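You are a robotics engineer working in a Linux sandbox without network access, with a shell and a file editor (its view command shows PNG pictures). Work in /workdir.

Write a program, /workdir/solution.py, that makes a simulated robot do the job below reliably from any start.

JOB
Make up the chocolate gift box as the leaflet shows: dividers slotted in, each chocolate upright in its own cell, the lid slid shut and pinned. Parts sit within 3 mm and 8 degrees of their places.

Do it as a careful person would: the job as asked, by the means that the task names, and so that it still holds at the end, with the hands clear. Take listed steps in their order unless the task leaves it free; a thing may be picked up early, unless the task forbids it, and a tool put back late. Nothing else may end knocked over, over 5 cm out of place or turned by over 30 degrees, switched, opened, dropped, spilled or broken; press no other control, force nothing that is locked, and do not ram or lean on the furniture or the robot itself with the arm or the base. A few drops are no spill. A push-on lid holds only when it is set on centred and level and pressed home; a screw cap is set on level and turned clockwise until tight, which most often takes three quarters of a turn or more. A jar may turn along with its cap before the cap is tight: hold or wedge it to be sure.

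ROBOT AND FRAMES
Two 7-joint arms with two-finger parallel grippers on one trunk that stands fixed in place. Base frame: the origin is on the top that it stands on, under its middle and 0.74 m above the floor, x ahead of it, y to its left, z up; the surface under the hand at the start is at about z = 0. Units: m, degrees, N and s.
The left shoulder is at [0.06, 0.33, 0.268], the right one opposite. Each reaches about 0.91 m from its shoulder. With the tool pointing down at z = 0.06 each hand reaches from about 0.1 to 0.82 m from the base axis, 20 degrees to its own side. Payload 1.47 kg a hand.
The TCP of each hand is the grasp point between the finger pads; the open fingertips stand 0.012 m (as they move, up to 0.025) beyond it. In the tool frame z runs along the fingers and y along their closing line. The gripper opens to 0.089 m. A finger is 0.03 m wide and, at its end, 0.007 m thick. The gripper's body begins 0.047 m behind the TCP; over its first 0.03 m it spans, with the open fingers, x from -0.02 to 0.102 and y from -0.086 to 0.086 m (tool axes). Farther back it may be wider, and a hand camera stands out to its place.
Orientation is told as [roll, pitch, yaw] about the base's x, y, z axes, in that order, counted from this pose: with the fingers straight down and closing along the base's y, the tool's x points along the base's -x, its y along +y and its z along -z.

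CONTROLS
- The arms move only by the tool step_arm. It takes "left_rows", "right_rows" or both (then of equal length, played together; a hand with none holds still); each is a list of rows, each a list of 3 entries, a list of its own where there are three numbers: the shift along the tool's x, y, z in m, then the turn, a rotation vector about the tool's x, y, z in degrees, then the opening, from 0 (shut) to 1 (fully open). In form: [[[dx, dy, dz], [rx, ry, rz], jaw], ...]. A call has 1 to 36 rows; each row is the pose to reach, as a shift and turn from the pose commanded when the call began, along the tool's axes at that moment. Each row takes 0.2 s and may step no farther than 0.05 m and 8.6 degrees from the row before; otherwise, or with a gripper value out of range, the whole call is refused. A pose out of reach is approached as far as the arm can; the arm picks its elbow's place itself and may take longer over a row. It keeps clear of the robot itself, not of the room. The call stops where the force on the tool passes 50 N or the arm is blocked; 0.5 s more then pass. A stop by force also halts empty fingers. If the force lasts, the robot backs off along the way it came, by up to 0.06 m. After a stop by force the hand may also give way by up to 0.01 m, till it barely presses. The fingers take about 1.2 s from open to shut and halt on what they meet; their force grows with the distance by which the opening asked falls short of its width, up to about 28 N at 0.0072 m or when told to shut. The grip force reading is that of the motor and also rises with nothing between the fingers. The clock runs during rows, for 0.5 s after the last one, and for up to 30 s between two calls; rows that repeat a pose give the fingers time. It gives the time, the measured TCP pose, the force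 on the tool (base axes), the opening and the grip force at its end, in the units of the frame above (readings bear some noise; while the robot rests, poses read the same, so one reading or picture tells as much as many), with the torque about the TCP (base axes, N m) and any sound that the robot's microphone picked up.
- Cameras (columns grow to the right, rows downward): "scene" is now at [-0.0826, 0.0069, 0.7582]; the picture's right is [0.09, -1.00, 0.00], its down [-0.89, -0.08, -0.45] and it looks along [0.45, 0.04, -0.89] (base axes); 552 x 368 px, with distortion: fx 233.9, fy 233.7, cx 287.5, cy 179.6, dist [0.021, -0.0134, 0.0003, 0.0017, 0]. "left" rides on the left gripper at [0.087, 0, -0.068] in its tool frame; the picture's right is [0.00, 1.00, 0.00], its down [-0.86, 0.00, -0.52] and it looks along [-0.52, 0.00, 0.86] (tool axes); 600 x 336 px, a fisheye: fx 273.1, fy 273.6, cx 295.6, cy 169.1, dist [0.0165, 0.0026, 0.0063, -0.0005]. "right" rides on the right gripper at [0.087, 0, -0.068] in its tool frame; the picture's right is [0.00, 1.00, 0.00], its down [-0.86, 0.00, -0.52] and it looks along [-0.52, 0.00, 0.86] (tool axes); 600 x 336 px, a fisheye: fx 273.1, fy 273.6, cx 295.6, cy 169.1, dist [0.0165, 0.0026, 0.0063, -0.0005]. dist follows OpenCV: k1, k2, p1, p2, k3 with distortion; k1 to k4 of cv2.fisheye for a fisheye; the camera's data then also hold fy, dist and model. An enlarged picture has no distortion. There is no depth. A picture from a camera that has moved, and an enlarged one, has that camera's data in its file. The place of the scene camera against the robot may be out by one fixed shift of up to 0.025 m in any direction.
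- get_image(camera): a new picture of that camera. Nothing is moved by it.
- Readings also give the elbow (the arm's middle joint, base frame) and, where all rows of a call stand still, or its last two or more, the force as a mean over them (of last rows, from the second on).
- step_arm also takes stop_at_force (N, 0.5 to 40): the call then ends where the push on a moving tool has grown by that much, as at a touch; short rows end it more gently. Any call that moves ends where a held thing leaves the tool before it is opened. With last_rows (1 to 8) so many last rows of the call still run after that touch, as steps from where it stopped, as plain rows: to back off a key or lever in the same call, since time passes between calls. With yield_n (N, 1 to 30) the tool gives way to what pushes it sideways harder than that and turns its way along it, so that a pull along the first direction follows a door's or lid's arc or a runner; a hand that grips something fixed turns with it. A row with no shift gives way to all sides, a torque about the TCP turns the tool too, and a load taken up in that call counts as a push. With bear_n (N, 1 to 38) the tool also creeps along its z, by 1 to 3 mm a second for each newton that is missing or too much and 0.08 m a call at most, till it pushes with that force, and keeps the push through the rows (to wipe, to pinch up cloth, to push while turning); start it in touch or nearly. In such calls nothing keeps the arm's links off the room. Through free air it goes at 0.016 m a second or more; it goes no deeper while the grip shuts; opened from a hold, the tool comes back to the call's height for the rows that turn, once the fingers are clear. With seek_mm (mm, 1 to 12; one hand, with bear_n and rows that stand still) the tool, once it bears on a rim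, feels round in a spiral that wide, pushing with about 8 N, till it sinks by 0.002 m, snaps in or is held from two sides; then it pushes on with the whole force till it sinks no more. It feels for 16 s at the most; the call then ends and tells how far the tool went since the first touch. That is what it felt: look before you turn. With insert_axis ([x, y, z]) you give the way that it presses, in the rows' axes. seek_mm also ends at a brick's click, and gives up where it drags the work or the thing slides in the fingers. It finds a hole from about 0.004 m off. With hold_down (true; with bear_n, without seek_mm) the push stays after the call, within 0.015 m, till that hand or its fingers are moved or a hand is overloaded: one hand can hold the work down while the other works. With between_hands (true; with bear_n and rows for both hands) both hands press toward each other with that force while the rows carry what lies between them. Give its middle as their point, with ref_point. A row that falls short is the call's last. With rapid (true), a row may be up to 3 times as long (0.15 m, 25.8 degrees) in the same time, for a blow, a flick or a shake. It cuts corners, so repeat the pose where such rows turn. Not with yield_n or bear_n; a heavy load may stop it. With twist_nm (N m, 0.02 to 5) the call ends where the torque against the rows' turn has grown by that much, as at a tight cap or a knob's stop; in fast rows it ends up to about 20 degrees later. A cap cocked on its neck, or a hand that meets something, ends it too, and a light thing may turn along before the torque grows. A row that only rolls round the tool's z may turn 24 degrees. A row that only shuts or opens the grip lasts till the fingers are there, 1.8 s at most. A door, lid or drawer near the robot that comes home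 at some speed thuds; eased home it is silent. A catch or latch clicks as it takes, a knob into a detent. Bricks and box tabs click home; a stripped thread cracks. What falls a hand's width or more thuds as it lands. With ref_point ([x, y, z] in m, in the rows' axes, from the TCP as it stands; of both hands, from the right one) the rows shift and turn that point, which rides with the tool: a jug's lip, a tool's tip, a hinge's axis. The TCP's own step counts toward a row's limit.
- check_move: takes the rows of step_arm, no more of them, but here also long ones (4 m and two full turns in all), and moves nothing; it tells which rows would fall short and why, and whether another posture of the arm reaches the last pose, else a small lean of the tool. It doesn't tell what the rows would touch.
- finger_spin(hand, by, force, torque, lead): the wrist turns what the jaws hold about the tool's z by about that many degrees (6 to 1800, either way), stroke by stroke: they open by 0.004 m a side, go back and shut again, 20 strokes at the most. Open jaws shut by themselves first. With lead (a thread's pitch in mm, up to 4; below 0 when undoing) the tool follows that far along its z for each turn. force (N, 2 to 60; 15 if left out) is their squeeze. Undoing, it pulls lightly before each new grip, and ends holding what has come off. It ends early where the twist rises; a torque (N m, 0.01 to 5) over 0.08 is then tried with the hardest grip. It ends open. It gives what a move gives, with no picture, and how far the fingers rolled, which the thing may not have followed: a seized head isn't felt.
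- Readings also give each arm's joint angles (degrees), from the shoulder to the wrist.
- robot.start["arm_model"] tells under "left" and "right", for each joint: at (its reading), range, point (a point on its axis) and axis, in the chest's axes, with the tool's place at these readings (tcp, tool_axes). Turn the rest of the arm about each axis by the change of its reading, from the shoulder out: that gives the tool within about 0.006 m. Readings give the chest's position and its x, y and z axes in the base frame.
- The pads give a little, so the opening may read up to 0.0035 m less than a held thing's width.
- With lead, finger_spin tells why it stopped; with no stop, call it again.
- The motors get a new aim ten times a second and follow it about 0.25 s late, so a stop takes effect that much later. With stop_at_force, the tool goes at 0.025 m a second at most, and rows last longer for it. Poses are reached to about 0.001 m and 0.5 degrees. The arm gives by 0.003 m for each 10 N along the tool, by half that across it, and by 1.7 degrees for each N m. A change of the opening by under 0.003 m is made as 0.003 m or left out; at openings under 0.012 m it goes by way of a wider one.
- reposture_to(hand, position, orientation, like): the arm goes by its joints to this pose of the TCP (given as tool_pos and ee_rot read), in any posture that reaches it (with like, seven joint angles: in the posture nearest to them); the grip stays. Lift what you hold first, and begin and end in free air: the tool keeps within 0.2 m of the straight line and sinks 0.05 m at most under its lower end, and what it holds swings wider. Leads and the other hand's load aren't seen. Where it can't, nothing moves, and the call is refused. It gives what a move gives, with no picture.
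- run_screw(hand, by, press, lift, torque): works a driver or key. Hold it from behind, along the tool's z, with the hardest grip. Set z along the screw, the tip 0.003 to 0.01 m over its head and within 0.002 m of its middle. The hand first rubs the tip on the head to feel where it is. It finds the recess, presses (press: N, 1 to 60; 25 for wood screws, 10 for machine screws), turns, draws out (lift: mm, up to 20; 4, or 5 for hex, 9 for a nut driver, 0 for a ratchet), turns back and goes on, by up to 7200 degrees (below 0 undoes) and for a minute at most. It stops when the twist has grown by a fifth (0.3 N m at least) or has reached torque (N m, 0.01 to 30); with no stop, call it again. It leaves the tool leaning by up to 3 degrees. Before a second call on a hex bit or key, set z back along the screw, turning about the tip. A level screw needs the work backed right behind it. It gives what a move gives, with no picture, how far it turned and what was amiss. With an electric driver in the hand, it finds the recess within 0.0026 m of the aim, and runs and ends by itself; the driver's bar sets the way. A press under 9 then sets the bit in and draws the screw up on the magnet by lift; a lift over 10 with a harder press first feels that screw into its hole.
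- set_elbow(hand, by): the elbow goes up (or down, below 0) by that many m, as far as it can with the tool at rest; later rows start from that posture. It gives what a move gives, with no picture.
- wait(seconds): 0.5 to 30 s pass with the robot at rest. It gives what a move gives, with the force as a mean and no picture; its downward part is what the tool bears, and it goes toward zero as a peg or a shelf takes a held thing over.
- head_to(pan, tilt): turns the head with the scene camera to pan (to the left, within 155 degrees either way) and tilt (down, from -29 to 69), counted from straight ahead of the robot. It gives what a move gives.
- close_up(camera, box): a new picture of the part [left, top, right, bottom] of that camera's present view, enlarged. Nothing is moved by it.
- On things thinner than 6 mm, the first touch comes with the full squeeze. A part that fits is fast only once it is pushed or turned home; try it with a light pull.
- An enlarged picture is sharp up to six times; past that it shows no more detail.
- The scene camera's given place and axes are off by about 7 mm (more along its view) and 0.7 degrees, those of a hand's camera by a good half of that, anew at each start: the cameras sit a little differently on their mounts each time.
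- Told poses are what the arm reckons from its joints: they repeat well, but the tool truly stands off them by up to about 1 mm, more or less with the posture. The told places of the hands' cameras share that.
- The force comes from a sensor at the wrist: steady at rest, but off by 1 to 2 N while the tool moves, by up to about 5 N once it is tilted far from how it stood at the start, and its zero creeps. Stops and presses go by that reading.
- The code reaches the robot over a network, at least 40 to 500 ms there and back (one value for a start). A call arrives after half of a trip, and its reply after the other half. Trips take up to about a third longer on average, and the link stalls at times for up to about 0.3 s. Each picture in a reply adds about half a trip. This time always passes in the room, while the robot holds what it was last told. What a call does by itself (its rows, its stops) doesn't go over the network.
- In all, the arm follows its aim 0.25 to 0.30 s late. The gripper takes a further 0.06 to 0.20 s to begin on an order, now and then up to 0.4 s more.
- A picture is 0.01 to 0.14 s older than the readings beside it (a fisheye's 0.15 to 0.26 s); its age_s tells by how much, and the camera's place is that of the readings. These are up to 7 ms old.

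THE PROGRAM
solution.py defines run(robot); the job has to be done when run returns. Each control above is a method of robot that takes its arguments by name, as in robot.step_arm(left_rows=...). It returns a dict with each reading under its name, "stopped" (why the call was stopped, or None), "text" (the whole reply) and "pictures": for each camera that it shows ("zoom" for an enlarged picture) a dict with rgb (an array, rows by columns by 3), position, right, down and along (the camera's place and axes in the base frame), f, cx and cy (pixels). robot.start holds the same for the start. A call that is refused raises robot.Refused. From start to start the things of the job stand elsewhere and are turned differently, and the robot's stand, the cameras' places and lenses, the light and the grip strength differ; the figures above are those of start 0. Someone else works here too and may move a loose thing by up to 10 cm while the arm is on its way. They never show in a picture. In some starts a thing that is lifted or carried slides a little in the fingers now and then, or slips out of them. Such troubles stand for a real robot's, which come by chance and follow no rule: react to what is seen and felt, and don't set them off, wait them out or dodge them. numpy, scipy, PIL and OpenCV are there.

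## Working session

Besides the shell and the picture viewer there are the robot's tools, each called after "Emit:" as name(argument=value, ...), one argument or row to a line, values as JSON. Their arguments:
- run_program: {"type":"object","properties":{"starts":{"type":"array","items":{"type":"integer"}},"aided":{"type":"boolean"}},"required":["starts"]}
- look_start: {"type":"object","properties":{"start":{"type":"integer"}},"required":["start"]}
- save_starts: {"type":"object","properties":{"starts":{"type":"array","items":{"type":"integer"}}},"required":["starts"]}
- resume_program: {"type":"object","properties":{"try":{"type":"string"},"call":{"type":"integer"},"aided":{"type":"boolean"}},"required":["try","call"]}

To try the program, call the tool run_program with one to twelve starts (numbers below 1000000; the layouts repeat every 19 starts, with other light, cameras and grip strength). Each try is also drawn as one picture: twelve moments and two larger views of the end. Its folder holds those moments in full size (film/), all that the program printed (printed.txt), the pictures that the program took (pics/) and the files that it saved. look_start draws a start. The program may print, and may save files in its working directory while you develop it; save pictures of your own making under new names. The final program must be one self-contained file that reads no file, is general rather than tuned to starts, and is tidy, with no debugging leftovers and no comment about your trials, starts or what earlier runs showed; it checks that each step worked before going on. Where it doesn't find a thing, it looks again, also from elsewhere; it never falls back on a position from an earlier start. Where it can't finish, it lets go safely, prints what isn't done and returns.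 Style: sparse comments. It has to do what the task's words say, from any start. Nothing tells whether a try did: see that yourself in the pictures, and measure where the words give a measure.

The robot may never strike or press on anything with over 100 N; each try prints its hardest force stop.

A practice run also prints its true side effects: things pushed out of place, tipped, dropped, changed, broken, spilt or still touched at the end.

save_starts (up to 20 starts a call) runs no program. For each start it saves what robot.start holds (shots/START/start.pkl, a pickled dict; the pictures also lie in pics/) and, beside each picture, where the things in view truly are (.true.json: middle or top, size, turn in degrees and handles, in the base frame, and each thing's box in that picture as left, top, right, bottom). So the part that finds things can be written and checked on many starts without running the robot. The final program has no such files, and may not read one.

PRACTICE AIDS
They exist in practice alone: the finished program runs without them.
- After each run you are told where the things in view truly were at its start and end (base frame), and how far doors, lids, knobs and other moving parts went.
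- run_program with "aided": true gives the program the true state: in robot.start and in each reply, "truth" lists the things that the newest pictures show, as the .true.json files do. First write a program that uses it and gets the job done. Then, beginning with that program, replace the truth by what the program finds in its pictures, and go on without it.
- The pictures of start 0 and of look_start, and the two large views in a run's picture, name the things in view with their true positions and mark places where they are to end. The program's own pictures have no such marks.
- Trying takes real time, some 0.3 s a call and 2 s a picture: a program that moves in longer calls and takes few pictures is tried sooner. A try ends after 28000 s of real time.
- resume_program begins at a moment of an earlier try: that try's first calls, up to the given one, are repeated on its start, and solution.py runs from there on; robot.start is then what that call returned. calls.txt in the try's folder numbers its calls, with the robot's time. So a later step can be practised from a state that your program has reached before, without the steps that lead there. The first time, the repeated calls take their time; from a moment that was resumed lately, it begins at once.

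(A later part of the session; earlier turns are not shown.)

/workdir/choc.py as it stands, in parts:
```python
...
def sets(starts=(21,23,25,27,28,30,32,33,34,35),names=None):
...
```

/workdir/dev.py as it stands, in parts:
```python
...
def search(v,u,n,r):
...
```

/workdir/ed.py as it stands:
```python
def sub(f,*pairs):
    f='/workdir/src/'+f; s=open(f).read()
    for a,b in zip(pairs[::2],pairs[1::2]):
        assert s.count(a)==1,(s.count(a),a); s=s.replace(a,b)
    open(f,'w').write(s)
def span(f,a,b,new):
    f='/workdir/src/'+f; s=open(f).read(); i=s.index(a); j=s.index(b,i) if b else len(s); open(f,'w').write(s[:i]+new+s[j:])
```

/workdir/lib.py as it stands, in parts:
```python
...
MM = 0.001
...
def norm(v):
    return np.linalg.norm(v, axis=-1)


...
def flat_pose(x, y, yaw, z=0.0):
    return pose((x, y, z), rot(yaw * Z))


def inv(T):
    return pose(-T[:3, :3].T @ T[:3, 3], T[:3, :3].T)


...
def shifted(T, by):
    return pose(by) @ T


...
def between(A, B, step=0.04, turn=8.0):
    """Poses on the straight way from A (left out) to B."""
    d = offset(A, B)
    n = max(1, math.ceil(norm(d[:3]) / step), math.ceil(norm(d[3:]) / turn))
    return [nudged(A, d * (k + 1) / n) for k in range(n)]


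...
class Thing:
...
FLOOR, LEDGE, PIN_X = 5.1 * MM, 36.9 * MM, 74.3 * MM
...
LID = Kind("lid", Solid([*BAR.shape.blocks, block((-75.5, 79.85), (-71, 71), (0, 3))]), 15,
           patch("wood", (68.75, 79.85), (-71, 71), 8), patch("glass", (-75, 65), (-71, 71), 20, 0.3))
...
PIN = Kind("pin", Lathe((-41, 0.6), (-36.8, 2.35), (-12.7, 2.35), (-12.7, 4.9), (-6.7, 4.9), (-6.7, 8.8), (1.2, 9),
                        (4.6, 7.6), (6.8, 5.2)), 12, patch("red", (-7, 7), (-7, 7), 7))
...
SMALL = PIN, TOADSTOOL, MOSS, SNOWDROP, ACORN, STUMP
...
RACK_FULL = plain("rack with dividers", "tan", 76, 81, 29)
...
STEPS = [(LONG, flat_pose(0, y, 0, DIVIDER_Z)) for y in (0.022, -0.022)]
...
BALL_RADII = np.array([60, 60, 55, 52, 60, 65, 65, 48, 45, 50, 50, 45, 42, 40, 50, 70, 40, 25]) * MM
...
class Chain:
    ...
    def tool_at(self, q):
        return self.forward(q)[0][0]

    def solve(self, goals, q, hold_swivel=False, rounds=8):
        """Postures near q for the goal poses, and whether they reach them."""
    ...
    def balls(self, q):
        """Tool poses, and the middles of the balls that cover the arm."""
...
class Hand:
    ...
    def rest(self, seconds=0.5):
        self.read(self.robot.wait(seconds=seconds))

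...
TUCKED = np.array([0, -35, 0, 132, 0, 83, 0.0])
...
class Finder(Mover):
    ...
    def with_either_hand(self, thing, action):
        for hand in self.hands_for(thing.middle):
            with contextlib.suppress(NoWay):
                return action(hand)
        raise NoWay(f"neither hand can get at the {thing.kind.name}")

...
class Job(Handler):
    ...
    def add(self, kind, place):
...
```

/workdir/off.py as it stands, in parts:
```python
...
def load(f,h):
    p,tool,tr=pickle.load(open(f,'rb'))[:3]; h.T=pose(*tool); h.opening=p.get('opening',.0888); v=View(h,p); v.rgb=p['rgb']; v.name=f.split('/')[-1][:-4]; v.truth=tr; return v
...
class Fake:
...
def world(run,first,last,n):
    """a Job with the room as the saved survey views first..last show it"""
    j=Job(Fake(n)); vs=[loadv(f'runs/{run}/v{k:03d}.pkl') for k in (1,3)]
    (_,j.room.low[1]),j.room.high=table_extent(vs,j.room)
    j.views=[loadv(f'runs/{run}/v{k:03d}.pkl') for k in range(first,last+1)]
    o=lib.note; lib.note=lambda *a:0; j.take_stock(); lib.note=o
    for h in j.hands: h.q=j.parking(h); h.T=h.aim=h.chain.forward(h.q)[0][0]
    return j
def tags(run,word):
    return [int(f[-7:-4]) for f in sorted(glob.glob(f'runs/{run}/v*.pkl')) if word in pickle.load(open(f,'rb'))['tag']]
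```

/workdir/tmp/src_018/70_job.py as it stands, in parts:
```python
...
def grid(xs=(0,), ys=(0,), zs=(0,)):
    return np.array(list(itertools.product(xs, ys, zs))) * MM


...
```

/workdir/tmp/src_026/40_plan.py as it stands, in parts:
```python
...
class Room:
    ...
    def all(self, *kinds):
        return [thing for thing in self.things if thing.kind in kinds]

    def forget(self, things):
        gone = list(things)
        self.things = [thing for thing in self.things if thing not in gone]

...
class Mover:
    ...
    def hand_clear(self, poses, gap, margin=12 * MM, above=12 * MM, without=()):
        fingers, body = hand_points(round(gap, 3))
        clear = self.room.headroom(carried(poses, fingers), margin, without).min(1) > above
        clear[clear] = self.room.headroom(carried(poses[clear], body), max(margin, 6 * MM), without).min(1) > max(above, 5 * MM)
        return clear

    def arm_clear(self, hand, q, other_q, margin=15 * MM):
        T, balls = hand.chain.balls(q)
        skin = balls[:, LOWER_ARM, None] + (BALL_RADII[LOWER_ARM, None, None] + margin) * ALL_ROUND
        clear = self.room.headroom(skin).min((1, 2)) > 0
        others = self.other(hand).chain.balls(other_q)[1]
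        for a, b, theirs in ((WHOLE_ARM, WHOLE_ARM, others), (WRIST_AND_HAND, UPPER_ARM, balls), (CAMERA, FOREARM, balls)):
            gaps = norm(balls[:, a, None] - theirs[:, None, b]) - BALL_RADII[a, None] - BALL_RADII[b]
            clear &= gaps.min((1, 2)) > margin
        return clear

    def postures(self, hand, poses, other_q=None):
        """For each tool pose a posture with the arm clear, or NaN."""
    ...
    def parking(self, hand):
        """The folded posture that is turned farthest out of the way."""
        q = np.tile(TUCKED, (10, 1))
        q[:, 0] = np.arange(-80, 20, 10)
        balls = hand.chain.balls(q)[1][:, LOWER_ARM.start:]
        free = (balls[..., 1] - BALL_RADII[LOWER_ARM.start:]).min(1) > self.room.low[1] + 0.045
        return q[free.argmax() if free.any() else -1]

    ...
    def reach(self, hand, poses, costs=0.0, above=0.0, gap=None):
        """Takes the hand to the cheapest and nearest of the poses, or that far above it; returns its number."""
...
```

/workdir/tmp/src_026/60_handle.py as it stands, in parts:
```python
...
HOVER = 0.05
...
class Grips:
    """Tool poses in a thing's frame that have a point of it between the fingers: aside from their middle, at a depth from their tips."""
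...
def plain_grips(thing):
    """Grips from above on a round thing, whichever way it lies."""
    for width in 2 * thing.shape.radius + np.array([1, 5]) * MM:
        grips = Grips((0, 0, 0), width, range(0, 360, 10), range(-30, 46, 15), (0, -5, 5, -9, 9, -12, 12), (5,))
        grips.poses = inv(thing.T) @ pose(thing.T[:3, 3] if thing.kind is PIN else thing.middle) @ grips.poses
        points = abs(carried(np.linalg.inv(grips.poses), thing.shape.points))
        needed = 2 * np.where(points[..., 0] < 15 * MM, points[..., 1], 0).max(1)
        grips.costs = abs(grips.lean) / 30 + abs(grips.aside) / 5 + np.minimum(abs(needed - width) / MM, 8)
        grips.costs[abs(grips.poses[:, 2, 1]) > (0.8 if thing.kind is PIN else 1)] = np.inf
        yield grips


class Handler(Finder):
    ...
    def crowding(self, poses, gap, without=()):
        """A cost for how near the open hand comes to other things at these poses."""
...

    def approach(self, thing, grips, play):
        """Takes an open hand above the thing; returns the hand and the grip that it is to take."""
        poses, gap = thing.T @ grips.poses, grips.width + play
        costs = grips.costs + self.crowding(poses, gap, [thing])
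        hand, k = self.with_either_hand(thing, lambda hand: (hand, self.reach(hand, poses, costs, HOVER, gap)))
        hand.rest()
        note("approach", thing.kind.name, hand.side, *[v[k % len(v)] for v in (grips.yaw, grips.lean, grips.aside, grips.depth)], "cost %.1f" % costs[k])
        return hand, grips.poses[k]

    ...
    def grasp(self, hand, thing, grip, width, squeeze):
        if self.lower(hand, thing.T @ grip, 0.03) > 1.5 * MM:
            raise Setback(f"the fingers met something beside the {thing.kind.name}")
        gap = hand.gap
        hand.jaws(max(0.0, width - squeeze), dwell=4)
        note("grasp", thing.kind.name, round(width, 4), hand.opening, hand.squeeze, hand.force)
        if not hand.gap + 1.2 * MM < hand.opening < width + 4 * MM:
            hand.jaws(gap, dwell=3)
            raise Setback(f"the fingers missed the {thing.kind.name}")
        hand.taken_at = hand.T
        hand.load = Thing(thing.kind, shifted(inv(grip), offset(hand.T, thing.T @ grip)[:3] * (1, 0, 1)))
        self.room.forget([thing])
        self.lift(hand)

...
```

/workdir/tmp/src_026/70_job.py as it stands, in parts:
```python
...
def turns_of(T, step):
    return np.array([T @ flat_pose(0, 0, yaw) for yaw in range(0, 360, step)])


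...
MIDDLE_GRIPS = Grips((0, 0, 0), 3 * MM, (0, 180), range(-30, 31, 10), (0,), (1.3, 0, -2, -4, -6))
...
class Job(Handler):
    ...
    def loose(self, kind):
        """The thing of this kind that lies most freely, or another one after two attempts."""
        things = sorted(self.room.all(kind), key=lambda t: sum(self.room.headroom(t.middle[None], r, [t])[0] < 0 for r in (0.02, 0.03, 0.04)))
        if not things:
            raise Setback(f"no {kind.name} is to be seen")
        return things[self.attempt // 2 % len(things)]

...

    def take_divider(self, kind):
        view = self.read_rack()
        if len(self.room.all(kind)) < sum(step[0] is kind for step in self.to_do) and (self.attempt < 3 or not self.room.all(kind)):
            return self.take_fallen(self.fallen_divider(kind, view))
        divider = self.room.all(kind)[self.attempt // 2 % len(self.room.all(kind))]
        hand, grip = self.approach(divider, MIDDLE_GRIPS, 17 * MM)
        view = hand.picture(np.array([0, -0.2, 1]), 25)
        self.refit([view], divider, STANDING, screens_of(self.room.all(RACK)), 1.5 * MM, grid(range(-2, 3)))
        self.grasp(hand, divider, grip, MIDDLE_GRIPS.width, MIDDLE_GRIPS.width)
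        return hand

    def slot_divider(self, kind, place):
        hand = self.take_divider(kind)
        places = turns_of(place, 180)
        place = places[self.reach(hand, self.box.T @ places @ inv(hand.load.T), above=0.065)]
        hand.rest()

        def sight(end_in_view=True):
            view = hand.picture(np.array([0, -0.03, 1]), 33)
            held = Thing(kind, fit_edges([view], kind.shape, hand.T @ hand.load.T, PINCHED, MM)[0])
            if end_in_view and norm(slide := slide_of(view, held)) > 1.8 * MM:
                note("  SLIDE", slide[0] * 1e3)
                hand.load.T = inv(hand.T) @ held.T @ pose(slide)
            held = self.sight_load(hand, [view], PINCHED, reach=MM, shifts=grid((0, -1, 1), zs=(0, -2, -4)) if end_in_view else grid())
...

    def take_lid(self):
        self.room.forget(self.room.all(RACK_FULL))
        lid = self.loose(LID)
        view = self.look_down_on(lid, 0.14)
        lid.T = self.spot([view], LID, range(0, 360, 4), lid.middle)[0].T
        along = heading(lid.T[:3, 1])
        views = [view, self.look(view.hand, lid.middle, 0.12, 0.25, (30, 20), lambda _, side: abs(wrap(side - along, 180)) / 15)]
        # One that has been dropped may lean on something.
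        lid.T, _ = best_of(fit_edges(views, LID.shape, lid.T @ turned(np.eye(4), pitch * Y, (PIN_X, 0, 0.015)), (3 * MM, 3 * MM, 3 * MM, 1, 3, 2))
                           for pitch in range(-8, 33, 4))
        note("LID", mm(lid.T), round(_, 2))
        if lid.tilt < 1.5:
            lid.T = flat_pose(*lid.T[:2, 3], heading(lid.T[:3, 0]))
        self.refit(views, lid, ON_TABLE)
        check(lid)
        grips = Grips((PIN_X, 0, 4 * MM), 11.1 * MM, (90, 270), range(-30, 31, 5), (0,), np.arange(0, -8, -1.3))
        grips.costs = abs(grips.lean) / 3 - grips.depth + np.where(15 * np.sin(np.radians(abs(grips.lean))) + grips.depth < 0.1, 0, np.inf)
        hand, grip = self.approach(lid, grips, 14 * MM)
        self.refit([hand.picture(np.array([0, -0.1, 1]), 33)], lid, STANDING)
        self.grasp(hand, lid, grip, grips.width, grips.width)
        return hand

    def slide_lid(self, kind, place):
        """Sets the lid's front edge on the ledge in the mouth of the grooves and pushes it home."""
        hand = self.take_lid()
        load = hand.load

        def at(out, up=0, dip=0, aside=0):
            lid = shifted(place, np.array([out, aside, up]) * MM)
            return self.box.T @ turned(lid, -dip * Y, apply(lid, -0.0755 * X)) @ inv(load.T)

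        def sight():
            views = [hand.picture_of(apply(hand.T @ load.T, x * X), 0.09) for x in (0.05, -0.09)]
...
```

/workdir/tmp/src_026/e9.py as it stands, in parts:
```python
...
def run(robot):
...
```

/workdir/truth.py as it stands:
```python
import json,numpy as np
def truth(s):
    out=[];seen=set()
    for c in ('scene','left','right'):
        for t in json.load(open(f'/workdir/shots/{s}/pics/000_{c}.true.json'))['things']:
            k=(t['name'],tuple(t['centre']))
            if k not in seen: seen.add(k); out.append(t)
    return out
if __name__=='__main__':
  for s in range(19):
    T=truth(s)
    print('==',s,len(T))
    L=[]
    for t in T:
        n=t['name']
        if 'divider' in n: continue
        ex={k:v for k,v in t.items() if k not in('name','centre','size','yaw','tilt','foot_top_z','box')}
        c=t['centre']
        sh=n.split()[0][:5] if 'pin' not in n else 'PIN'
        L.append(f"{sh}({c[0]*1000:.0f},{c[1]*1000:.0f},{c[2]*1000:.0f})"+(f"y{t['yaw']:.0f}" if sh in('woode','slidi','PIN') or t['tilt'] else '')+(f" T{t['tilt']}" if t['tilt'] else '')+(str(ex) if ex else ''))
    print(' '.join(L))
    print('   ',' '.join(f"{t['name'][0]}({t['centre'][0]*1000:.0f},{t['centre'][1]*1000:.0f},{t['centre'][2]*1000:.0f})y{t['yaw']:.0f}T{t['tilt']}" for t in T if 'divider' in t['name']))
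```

View /workdir/tmp/m.png

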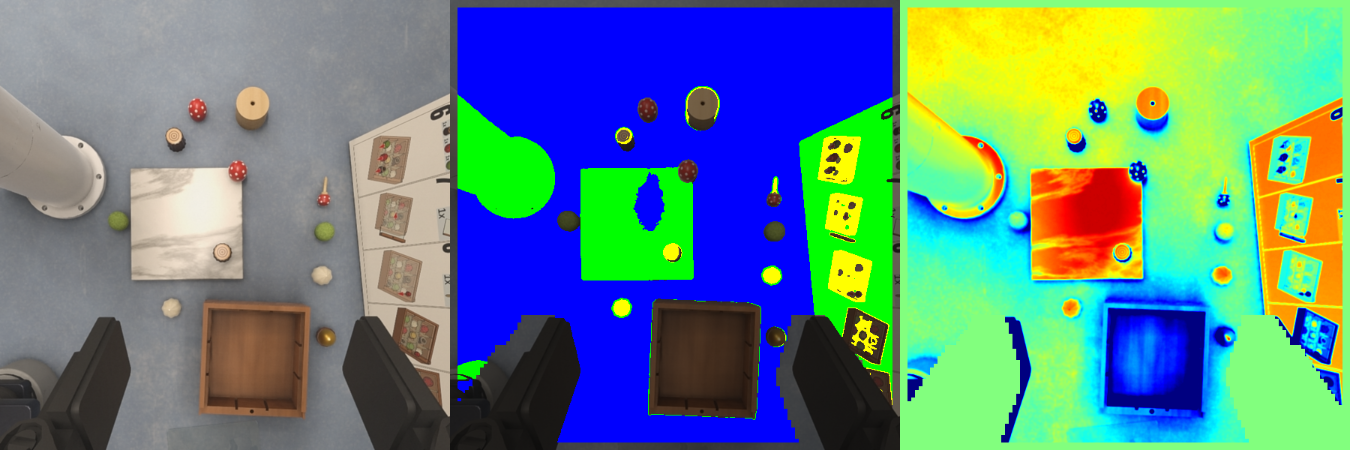

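```bash
cd /workdir && cat > tmp/b.py <<'E'
from off import *
import re,collections
j=Job(Fake(0)); C={h.side:h.chain for h in j.hands}
ref=[]
for f in glob.glob('runs/026_*/log.txt'):
    for l in open(f):
        m=re.search(r'moved (left|right) \[.*\] \[(.*)\]',l)
        if m: ref.append((m[1],np.array(m[2].split(),float)))
acc=[]
for f in glob.glob('runs/02[16]_*/v*.pkl'):
    d=pickle.load(open(f,'rb')); acc.append((d['side'],d['q']))
pickle.dump((ref,acc),open('tmp/ra.pkl','wb'))
im=np.full((750,900,3),255,np.uint8)
for data,col,ox in ((acc,(0,160,0),0),(ref,(0,0,255),450)):
    for s,q in data:
        b=C[s].balls(q)[1][0]; d=norm(b[:,:2])-BALL_RADII
        for k in range(3,18):
            if d[k]<.2 and (ox==0 or d[k]<d.min()+.001): cv2.putText(im,str(k),(ox+int(d[k]*2000),750-int(b[k,2]*1000)),0,.3,col)
for ox in (0,450):
    for x in range(0,201,25): cv2.line(im,(ox+2*x,0),(ox+2*x,750),(200,200,200)); cv2.putText(im,str(x),(ox+2*x,745),0,.35,0)
for z in range(0,750,100): cv2.putText(im,str(z),(0,750-z),0,.35,0)
cv2.imwrite('tmp/m.png',im)
E
python3 tmp/b.py
```

```text
(no output)
```

View /workdir/tmp/m.png

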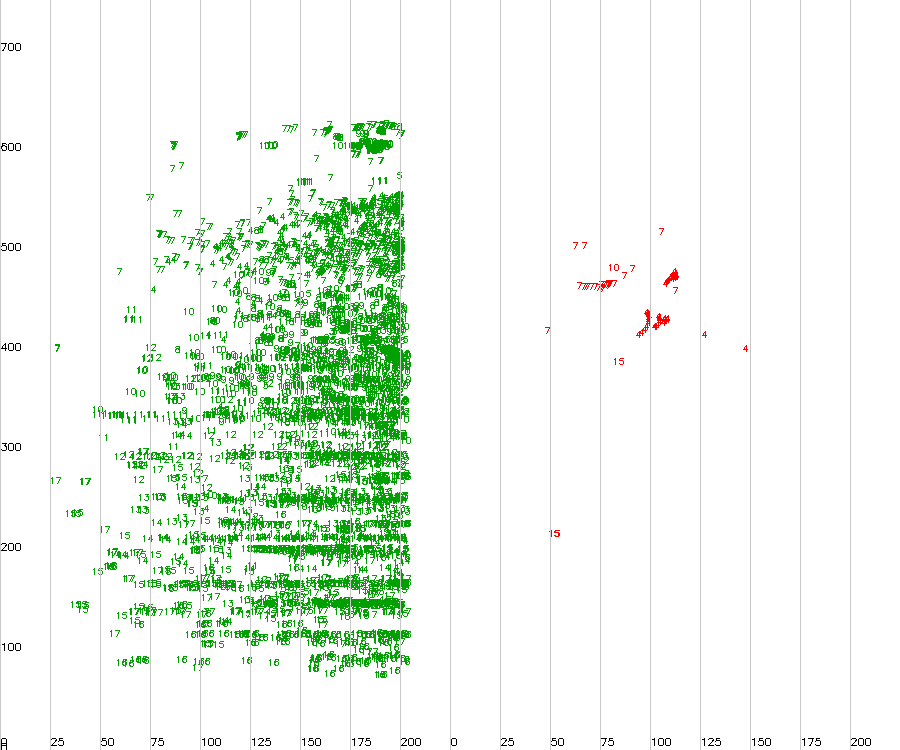

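```bash
cd /workdir && cat > tmp/b.py <<'E'
from off import *
j=Job(Fake(0)); C={h.side:h.chain for h in j.hands}
ref,acc=pickle.load(open('tmp/ra.pkl','rb'))
rows=[]
for w,data in (('ok',acc),('REF',ref)):
    seen=set()
    for s,q in data:
        b=C[s].balls(q)[1][0]; key=(s,)+tuple(np.round(q[:4]/5))
        if (norm(b[4,:2])<.2 or w=='REF') and key not in seen:
            seen.add(key); rows.append((round(norm(b[4,:2])*1e3),w,s[0],*np.round(b[4]*1e3).astype(int),'|',*np.round(q).astype(int)))
for r in sorted(rows)[:60]: print(*r)
E
python3 tmp/b.py
```

```text
135 ok r -46 -127 459 | -63 -60 -3 170 27 82 -116
143 ok r 64 -127 486 | 89 33 -1 112 -30 93 160
145 ok r 66 -129 488 | 88 32 0 112 -31 93 161
154 REF r 131 -81 415 | 74 50 0 66 0 63 34
158 REF r 129 -91 431 | 74 47 0 73 0 61 -56
158 REF r 131 -89 428 | 74 47 0 71 0 61 -76
158 REF r 131 -88 426 | 74 48 0 71 0 62 94
163 REF r 135 -92 430 | 72 47 2 72 -1 61 -39
163 REF r 136 -90 427 | 72 48 2 70 -1 62 9
163 ok l 140 83 413 | 73 51 -3 42 -8 103 145
165 REF r 139 -90 426 | 71 48 3 70 -2 62 -4
165 ok l 101 130 485 | 79 33 0 51 -18 122 142
166 REF r 121 -115 465 | 74 39 0 87 0 55 -136
166 REF r 139 -91 428 | 71 47 3 71 -2 62 -7
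168 REF r 119 -118 469 | 74 38 0 88 0 54 74
168 ok l 84 146 501 | 96 32 -58 103 28 73 164
169 REF r 119 -120 470 | 74 37 0 89 0 54 94
169 ok l 77 151 505 | 99 31 -58 106 27 72 165
169 ok l 103 134 488 | 78 32 0 75 -21 96 140
169 ok l 158 59 341 | 70 66 -2 32 -6 116 -15
170 ok l 149 83 408 | 71 52 -4 40 -4 106 158
171 ok l 126 116 464 | 73 39 0 76 -10 70 121
172 ok l 103 138 492 | 77 31 0 77 -20 96 140
173 ok l 103 139 492 | 77 31 1 54 -19 121 142
173 ok l 125 119 467 | 73 38 0 78 -10 70 121
176 ok l 133 116 462 | 71 39 -1 75 -10 70 119
177 ok l 142 106 446 | 69 43 2 68 -5 74 -32
178 ok l 131 120 466 | 71 38 0 84 0 57 116
178 ok l 146 101 438 | 69 45 3 65 -6 76 -32
178 ok r -67 -165 481 | -52 -54 0 170 35 65 -98
182 ok l 123 133 482 | 72 34 0 84 -10 67 121
184 REF r 78 -167 516 | 84 23 0 125 -31 86 162
184 ok l 73 169 518 | 102 27 -58 110 24 69 168
185 ok l 151 108 445 | 67 44 2 75 -1 62 -16
186 REF r 162 -91 413 | 63 51 18 68 -15 65 -3
186 ok l 132 131 478 | 70 35 0 82 -11 68 119
189 ok l 152 112 448 | 66 43 3 77 -2 60 -26
190 ok l 165 93 414 | 66 51 2 47 3 93 -158
191 ok l 165 97 420 | 65 49 3 49 2 92 -158
192 ok l 145 126 468 | 67 38 2 82 -25 87 -37
193 ok r 27 -191 530 | -77 -39 -1 172 4 56 -158
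193 ok r 32 -190 529 | -79 -39 1 172 6 56 21
195 ok l 4 195 528 | 134 27 -85 164 -6 69 148
196 ok l 131 146 491 | 68 31 3 95 -2 53 -108
196 ok l 165 105 433 | 64 46 4 62 2 82 -159
197 ok l 127 151 496 | 70 30 -2 94 -5 46 27
198 ok l 103 169 515 | 75 24 1 88 -21 92 140
198 ok l 125 154 499 | 70 29 -1 87 -5 54 27
199 ok l 172 100 420 | 64 49 2 58 2 84 -161
199 ok r 109 -167 512 | 72 25 3 106 -2 49 -84
200 REF l 90 179 523 | 79 21 0 115 0 44 -91
200 ok l 97 175 520 | 76 22 1 66 -8 122 165
200 ok l 117 162 507 | 70 26 2 83 -17 97 150
200 ok r 12 -199 531 | -70 -38 1 174 0 44 -2
205 REF l 83 188 529 | 81 19 0 118 0 43 21
206 REF r 184 -94 400 | 56 55 31 65 -27 67 17
207 REF l 92 186 527 | 77 20 1 116 -1 44 97
212 REF r 103 -185 525 | 73 20 1 98 0 62 -121
224 REF l 104 198 531 | 66 18 14 117 -7 47 -104
227 REF r 77 -213 542 | 82 13 0 115 0 52 102
```

```bash
cd /workdir && cat > tmp/b.py <<'E'
from off import *
j=Job(Fake(0)); C={h.side:h.chain for h in j.hands}
ref,acc=pickle.load(open('tmp/ra.pkl','rb'))
rows=[]
O={'left':C['right'].balls(TUCKED+[-10,0,0,0,0,0,0])[1][0][:5],'right':C['left'].balls(TUCKED+[-80,0,0,0,0,0,0])[1][0][:8]}
for w,data in (('ok',acc),('REF',ref)):
    seen=set()
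    for s,q in data:
        T,b=C[s].balls(q); b=b[0]; key=(s,)+tuple(np.round(q[:4]/5))
        g=norm(b[:,None]-O[s])-BALL_RADII[:,None]-BALL_RADII[:len(O[s])]; i,k=np.unravel_index(g.argmin(),g.shape)
        if (g.min()<.1 or w=='REF') and key not in seen:
            seen.add(key); rows.append((round(g.min()*1e3),w,s[0],i,k,*np.round(T[0,:3,3]*1e3).astype(int),'|',*np.round(q).astype(int)))
for r in sorted(rows)[:45]: print(*r)
E
python3 tmp/b.py
```

```text
-6 REF r 12 2 133 176 144 | 82 13 0 115 0 52 102
1 REF r 11 2 79 51 163 | 83 11 0 113 7 85 11
6 REF l 15 1 140 -174 144 | 81 13 0 115 0 52 61
13 ok r 11 2 206 206 98 | 72 25 3 106 -2 49 -84
14 REF r 10 2 246 320 85 | 74 50 0 66 0 63 34
14 REF r 15 1 214 214 185 | 73 20 1 98 0 62 -121
15 REF r 10 2 245 306 85 | 74 47 0 73 0 61 -56
16 REF r 10 2 229 271 84 | 74 39 0 87 0 55 -136
16 REF r 10 2 247 308 84 | 74 47 0 71 0 61 -76
16 REF r 10 2 247 310 85 | 74 48 0 71 0 62 94
16 ok l 17 1 185 -146 160 | 69 6 3 124 13 46 -72
17 REF r 10 2 228 266 84 | 74 38 0 88 0 54 74
18 REF r 10 2 227 264 84 | 74 37 0 89 0 54 94
19 REF l 12 1 140 -174 84 | 81 19 0 118 0 43 21
20 REF r 10 2 250 306 86 | 72 47 2 72 -1 61 -39
21 REF l 12 1 147 -176 83 | 48 23 34 117 -18 45 -157
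22 REF r 10 2 242 312 78 | 63 51 18 68 -15 65 -3
22 REF r 10 2 253 308 88 | 72 48 2 70 -1 62 9
22 REF r 12 1 241 323 85 | 56 55 31 65 -27 67 17
23 ok l 17 1 162 -130 141 | 70 4 4 130 14 42 -70
24 REF l 12 1 161 -184 83 | 79 21 0 115 0 44 -91
24 REF r 10 2 253 308 88 | 71 48 3 70 -2 62 -4
24 REF r 10 2 254 307 88 | 71 47 3 71 -2 62 -7
24 ok l 17 1 163 -130 140 | 62 4 12 130 14 42 -71
29 REF l 12 1 154 -167 98 | 66 18 14 117 -7 47 -104
29 REF l 17 1 141 -91 234 | 77 -8 1 125 1 63 -41
31 REF l 13 1 153 -161 107 | 60 17 22 118 -11 48 -120
32 REF l 12 1 165 -178 89 | 77 20 1 116 -1 44 97
32 ok r 9 2 196 -9 77 | 89 33 -1 112 -30 93 160
33 ok r 9 2 196 -10 77 | 88 32 0 112 -31 93 161
42 ok l 15 1 191 -142 160 | 79 12 -1 112 -10 62 129
43 ok l 15 1 192 -143 159 | 80 13 -2 112 -10 62 128
43 ok l 15 1 193 -143 160 | 77 13 1 112 -11 62 129
43 ok l 17 1 161 -107 141 | 72 0 2 134 15 42 -72
45 ok l 17 1 165 -107 140 | 65 0 8 134 15 42 -72
49 ok l 14 1 150 -145 101 | 77 13 2 124 0 44 126
49 ok l 15 1 185 -145 139 | 73 15 3 113 -3 59 -12
50 ok r 11 2 79 55 81 | 82 8 4 131 1 55 6
51 ok l 15 1 179 -114 188 | 76 5 3 117 -10 64 129
51 ok l 15 1 181 -115 187 | 70 5 9 117 -11 64 130
51 ok l 15 1 185 -107 221 | 82 9 -2 106 -12 80 144
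52 ok l 17 1 243 -150 139 | 70 15 2 113 -9 54 -72
53 ok l 15 1 162 -126 141 | 72 12 3 115 6 62 -152
53 ok l 17 1 184 -106 140 | 62 1 9 133 14 42 -75
54 ok l 15 1 263 -207 219 | 71 8 4 118 -37 38 71
```

```bash
cd /workdir; cat > tmp/e.py <<'E'
from ed import *
sub('40_plan.py',"clear &= gaps.min((1, 2)) > margin\n","clear &= gaps.min((1, 2)) > margin + 20 * MM * (theirs is others)\n")
span('60_handle.py',"    def approach","        hand.rest()",'''    def approach(self, thing, grips, play, later=()):
        """Takes an open hand above the thing; returns the hand and the grip that it is to take.

        With that grip the hand can take the thing to a pose out of each of the later sets.
        """
        poses, gap = thing.T @ grips.poses, grips.width + play
        costs = grips.costs + self.crowding(poses, gap, [thing])

        def go(hand):
            usable = np.isfinite(costs)
            for places in later:
                goals = (np.reshape(places, (-1, 1, 4, 4)) @ grips.poses[usable]).reshape(-1, 4, 4)
                fine = (self.postures(hand, goals)[:, 3] < 177) & self.hand_clear(goals, gap, 8 * MM, 0, self.room.things)
                usable[usable] = fine.reshape(len(places), -1).any(0)
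            return hand, self.reach(hand, poses, np.where(usable, costs, np.inf), HOVER, gap)

        hand, k = self.with_either_hand(thing, go)
''')
sub('60_handle.py',"""        hand.jaws(max(0.0, width - squeeze), dwell=4)
""","""        for more in (0, 4 * MM, 8 * MM):
            hand.jaws(max(0.0, width - squeeze - more), dwell=4)
            if hand.opening > hand.gap + 2 * MM:
                break
""",
'''whichever way it lies."""
    for width in 2 * thing.shape.radius + np.array([1, 5]) * MM:
        grips = Grips((0, 0, 0), width, range(0, 360, 10), range(-30, 46, 15), (0, -5, 5, -9, 9, -12, 12), (5,))
''','''whichever way it lies; first deep ones, then ever shallower."""
    for depth, width in itertools.product((5, 2, -1, -4, -7)[:3 if thing.kind is PIN else 5], 2 * thing.shape.radius + np.array([1, 5]) * MM):
        grips = Grips((0, 0, 0), width, range(0, 360, 10), range(-30, 46, 15), (0, -5, 5, -9, 9, -12, 12), (depth,))
''')
sub('70_job.py',"hand, grip = self.approach(lid, grips, 14 * MM)","hand, grip = self.approach(lid, grips, 14 * MM, [[self.box.T @ shifted(place, by)] for by in grid((0, 152), zs=(0, 30))])",
"def take_lid(self):","def take_lid(self, place):","self.take_lid()","self.take_lid(place)",
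"self.approach(divider, MIDDLE_GRIPS, 17 * MM)","self.approach(divider, MIDDLE_GRIPS, 17 * MM, [self.box.T @ places])",
"def take_divider(self, kind):","def take_divider(self, kind, places):",
"""        hand = self.take_divider(kind)
        places = turns_of(place, 180)
""","""        places = turns_of(place, 180)
        hand = self.take_divider(kind, places)
""")
E
python3 tmp/e.py; ./build.sh; cat >> off.py <<'E'
def dry(j):
    """makes the job's hands move without a robot"""
    for h in j.hands:
        def swing(goal,q,splits=3,h=h): h.q=q; h.T=h.aim=goal
        def move(*goals,h=h,**k):
            for g in goals:
                for T in between(h.aim,g,.02):
                    q,ok=h.chain.solve(T,h.q); h.q=q[0]; h.T=h.aim=T
        h.swing=swing; h.move=move; h.rest=lambda *a:0; h.can_reach=lambda g:True
        def jaws(gap,dwell=1,h=h): h.gap=h.opening=gap
        h.jaws=jaws
    return j
def first_world(run):
    t=tags(run,'overview'); return dry(world(run,t[0],t[3],int(run.split('start')[1])%19))
RUNS=['026_start%d'%s for s in (38,39,40,60,42,43,45,46,47,48,49,52)]+['021_start%d'%s for s in (6,12,13,15,16,17,18)]
E
cat > tmp/worlds.py <<'E'
from off import *
W={}
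for r in RUNS:
    j=first_world(r); W[int(r.split('start')[1])%19]=([(t.kind.name,t.T) for t in j.room.things],j.room.low,j.room.high)
pickle.dump(W,open('tmp/worlds.pkl','wb'))
E
time python3 tmp/worlds.py; cat >> off.py <<'E'
KINDS={k.name:k for k in vars(lib).values() if isinstance(k,Kind)}
def layout(n):
    th,low,high=pickle.load(open('/workdir/tmp/worlds.pkl','rb'))[n]
    j=dry(Job(Fake(n))); j.room.low,j.room.high=low,high; j.room.things=[Thing(KINDS[a],T) for a,T in th]; j.box=j.room.things[0]
    if j.box.T[1,0]>0: j.box.T=j.box.T@flat_pose(0,0,180)
    for h in j.hands: h.q=j.parking(h); h.T=h.aim=h.chain.tool_at(h.q)
    return j
E
cat > tmp/a.py <<'E'
from off import *
lib.note=lambda *a: N.append(a[2:6])
rng=np.random.default_rng(0)
for n in range(19):
    out=[]
    for k in range(4):
        j=layout(n); N=[]; j.room.forget(j.room.all(RACK_FULL,*SMALL)); lid=j.loose(LID); place=STEPS[13][1]
        j.box.T=shifted(j.box.T,rng.normal(0,.006,3)*(1,1,0)*(k>0))
        grips = Grips((PIN_X, 0, 4 * MM), 11.1 * MM, (90, 270), range(-30, 31, 5), (0,), np.arange(0, -8, -1.3))
        grips.costs = abs(grips.lean) / 3 - grips.depth + np.where(15 * np.sin(np.radians(abs(grips.lean))) + grips.depth < 0.1, 0, np.inf)
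        try:
            h,g=j.approach(lid,grips,.014,[[j.box.T @ shifted(place, by)] for by in grid((0, 152), zs=(0, 30))])
            j.room.forget([lid]); h.load=Thing(LID,inv(g)); h.gap=0
            j.reach(h,[j.box.T@shifted(place,(.149,0,.005))@g],above=.03); out.append((N[0][0][0],int(N[0][1]),int(N[0][2]),int(h.q[3])))
        except Setback as e: out.append(str(e))
    print(n,out)
E
time python3 tmp/a.py
```

```text
2014 solution.py
0 [('r', 270, 0, 149), ('r', 270, 0, 149), ('r', 270, 0, 147), ('r', 270, 0, 151)]
1 [('r', 270, 0, 166), ('r', 270, 0, 167), ('r', 270, 0, 166), ('r', 270, 0, 165)]
2 [('r', 270, 0, 173), ('r', 90, 0, 173), ('r', 90, 0, 173), ('r', 270, 0, 173)]
3 [('r', 270, 0, 157), ('r', 270, 0, 156), ('r', 270, 0, 155), ('r', 270, 0, 156)]
4 ['the right hand finds no free way', 'the right hand finds no free way', 'the right hand finds no free way', 'the right hand finds no free way']
5 [('r', 270, 0, 170), ('r', 270, 0, 171), ('r', 270, 0, 168), ('r', 270, 0, 172)]
6 [('r', 270, -5, 155), ('r', 270, -5, 156), ('r', 270, -5, 154), ('r', 270, -5, 155)]
7 [('r', 270, 0, 161), ('r', 270, 0, 160), ('r', 270, 0, 161), ('r', 270, 0, 161)]
8 [('r', 270, 0, 155), ('r', 270, 0, 156), ('r', 270, 0, 155), ('r', 270, 0, 156)]
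9 [('r', 270, 0, 158), ('r', 270, 0, 158), ('r', 270, 0, 158), ('r', 270, 0, 157)]
10 [('r', 270, 0, 161), ('r', 270, 0, 163), ('r', 270, 0, 162), ('r', 270, 0, 162)]
11 [('r', 270, -10, 171), ('r', 270, -10, 170), ('r', 270, -15, 169), ('r', 270, -10, 171)]
12 [('r', 270, 0, 157), ('r', 270, 0, 157), ('r', 270, 0, 157), ('r', 270, 0, 158)]
13 [('r', 270, 0, 165), ('r', 270, 0, 168), ('r', 270, 0, 166), ('r', 270, 0, 165)]
14 [('r', 270, 0, 155), ('r', 270, 0, 154), ('r', 270, 0, 154), ('r', 270, 0, 155)]
15 [('r', 270, 0, 157), ('r', 270, 0, 157), ('r', 270, 0, 157), ('r', 270, 0, 158)]
16 [('r', 270, 0, 160), ('r', 270, 0, 158), ('r', 270, 0, 160), ('r', 270, 0, 161)]
17 [('r', 270, 0, 147), ('r', 270, 0, 149), ('r', 270, 0, 146), ('r', 270, 0, 147)]
18 [('r', 270, 0, 166), ('r', 270, 0, 163), ('r', 270, 0, 167), ('r', 270, 0, 165)]
real	2m44.961s
user	2m41.829s
sys	0m2.919s

real	0m28.651s
user	0m28.012s
sys	0m0.582s
```

```bash
cd /workdir && ls && ls src && wc -l src/*.py
```

```text
__pycache__
build.sh
choc.py
dev.py
ed.py
lg.sh
lib.py
m1.py
m2.py
m3.py
m4.py
m5.py
m6.py
m7.py
m8.py
m9.py
mont.py
off.py
pics
runs
sb.sh
sheet.py
shots
solution.py
src
st.py
start0
subs.py
tmp
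truth.py
vt.py
vw.py
10_head.py
15_shapes.py
17_things.py
20_arm.py
30_vision.py
35_round.py
37_boards.py
40_plan.py
50_find.py
60_handle.py
70_job.py
base0.py
dbg0.py
e1.py
e10.py
e11.py
e12.py
e13.py
e2.py
e3.py
e4.py
e5.py
e6.py
e7.py
e8.py
e9.py
subs.py
   129 src/10_head.py
   142 src/15_shapes.py
    94 src/17_things.py
   195 src/20_arm.py
   187 src/30_vision.py
    93 src/35_round.py
    86 src/37_boards.py
   217 src/40_plan.py
   194 src/50_find.py
   224 src/60_handle.py
   433 src/70_job.py
    30 src/base0.py
    39 src/dbg0.py
    27 src/e1.py
    23 src/e10.py
    28 src/e11.py
    25 src/e12.py
    19 src/e13.py
    39 src/e2.py
    32 src/e3.py
    17 src/e4.py
    27 src/e5.py
     8 src/e6.py
    13 src/e7.py
    20 src/e8.py
    11 src/e9.py
     1 src/subs.py
  2353 total
```

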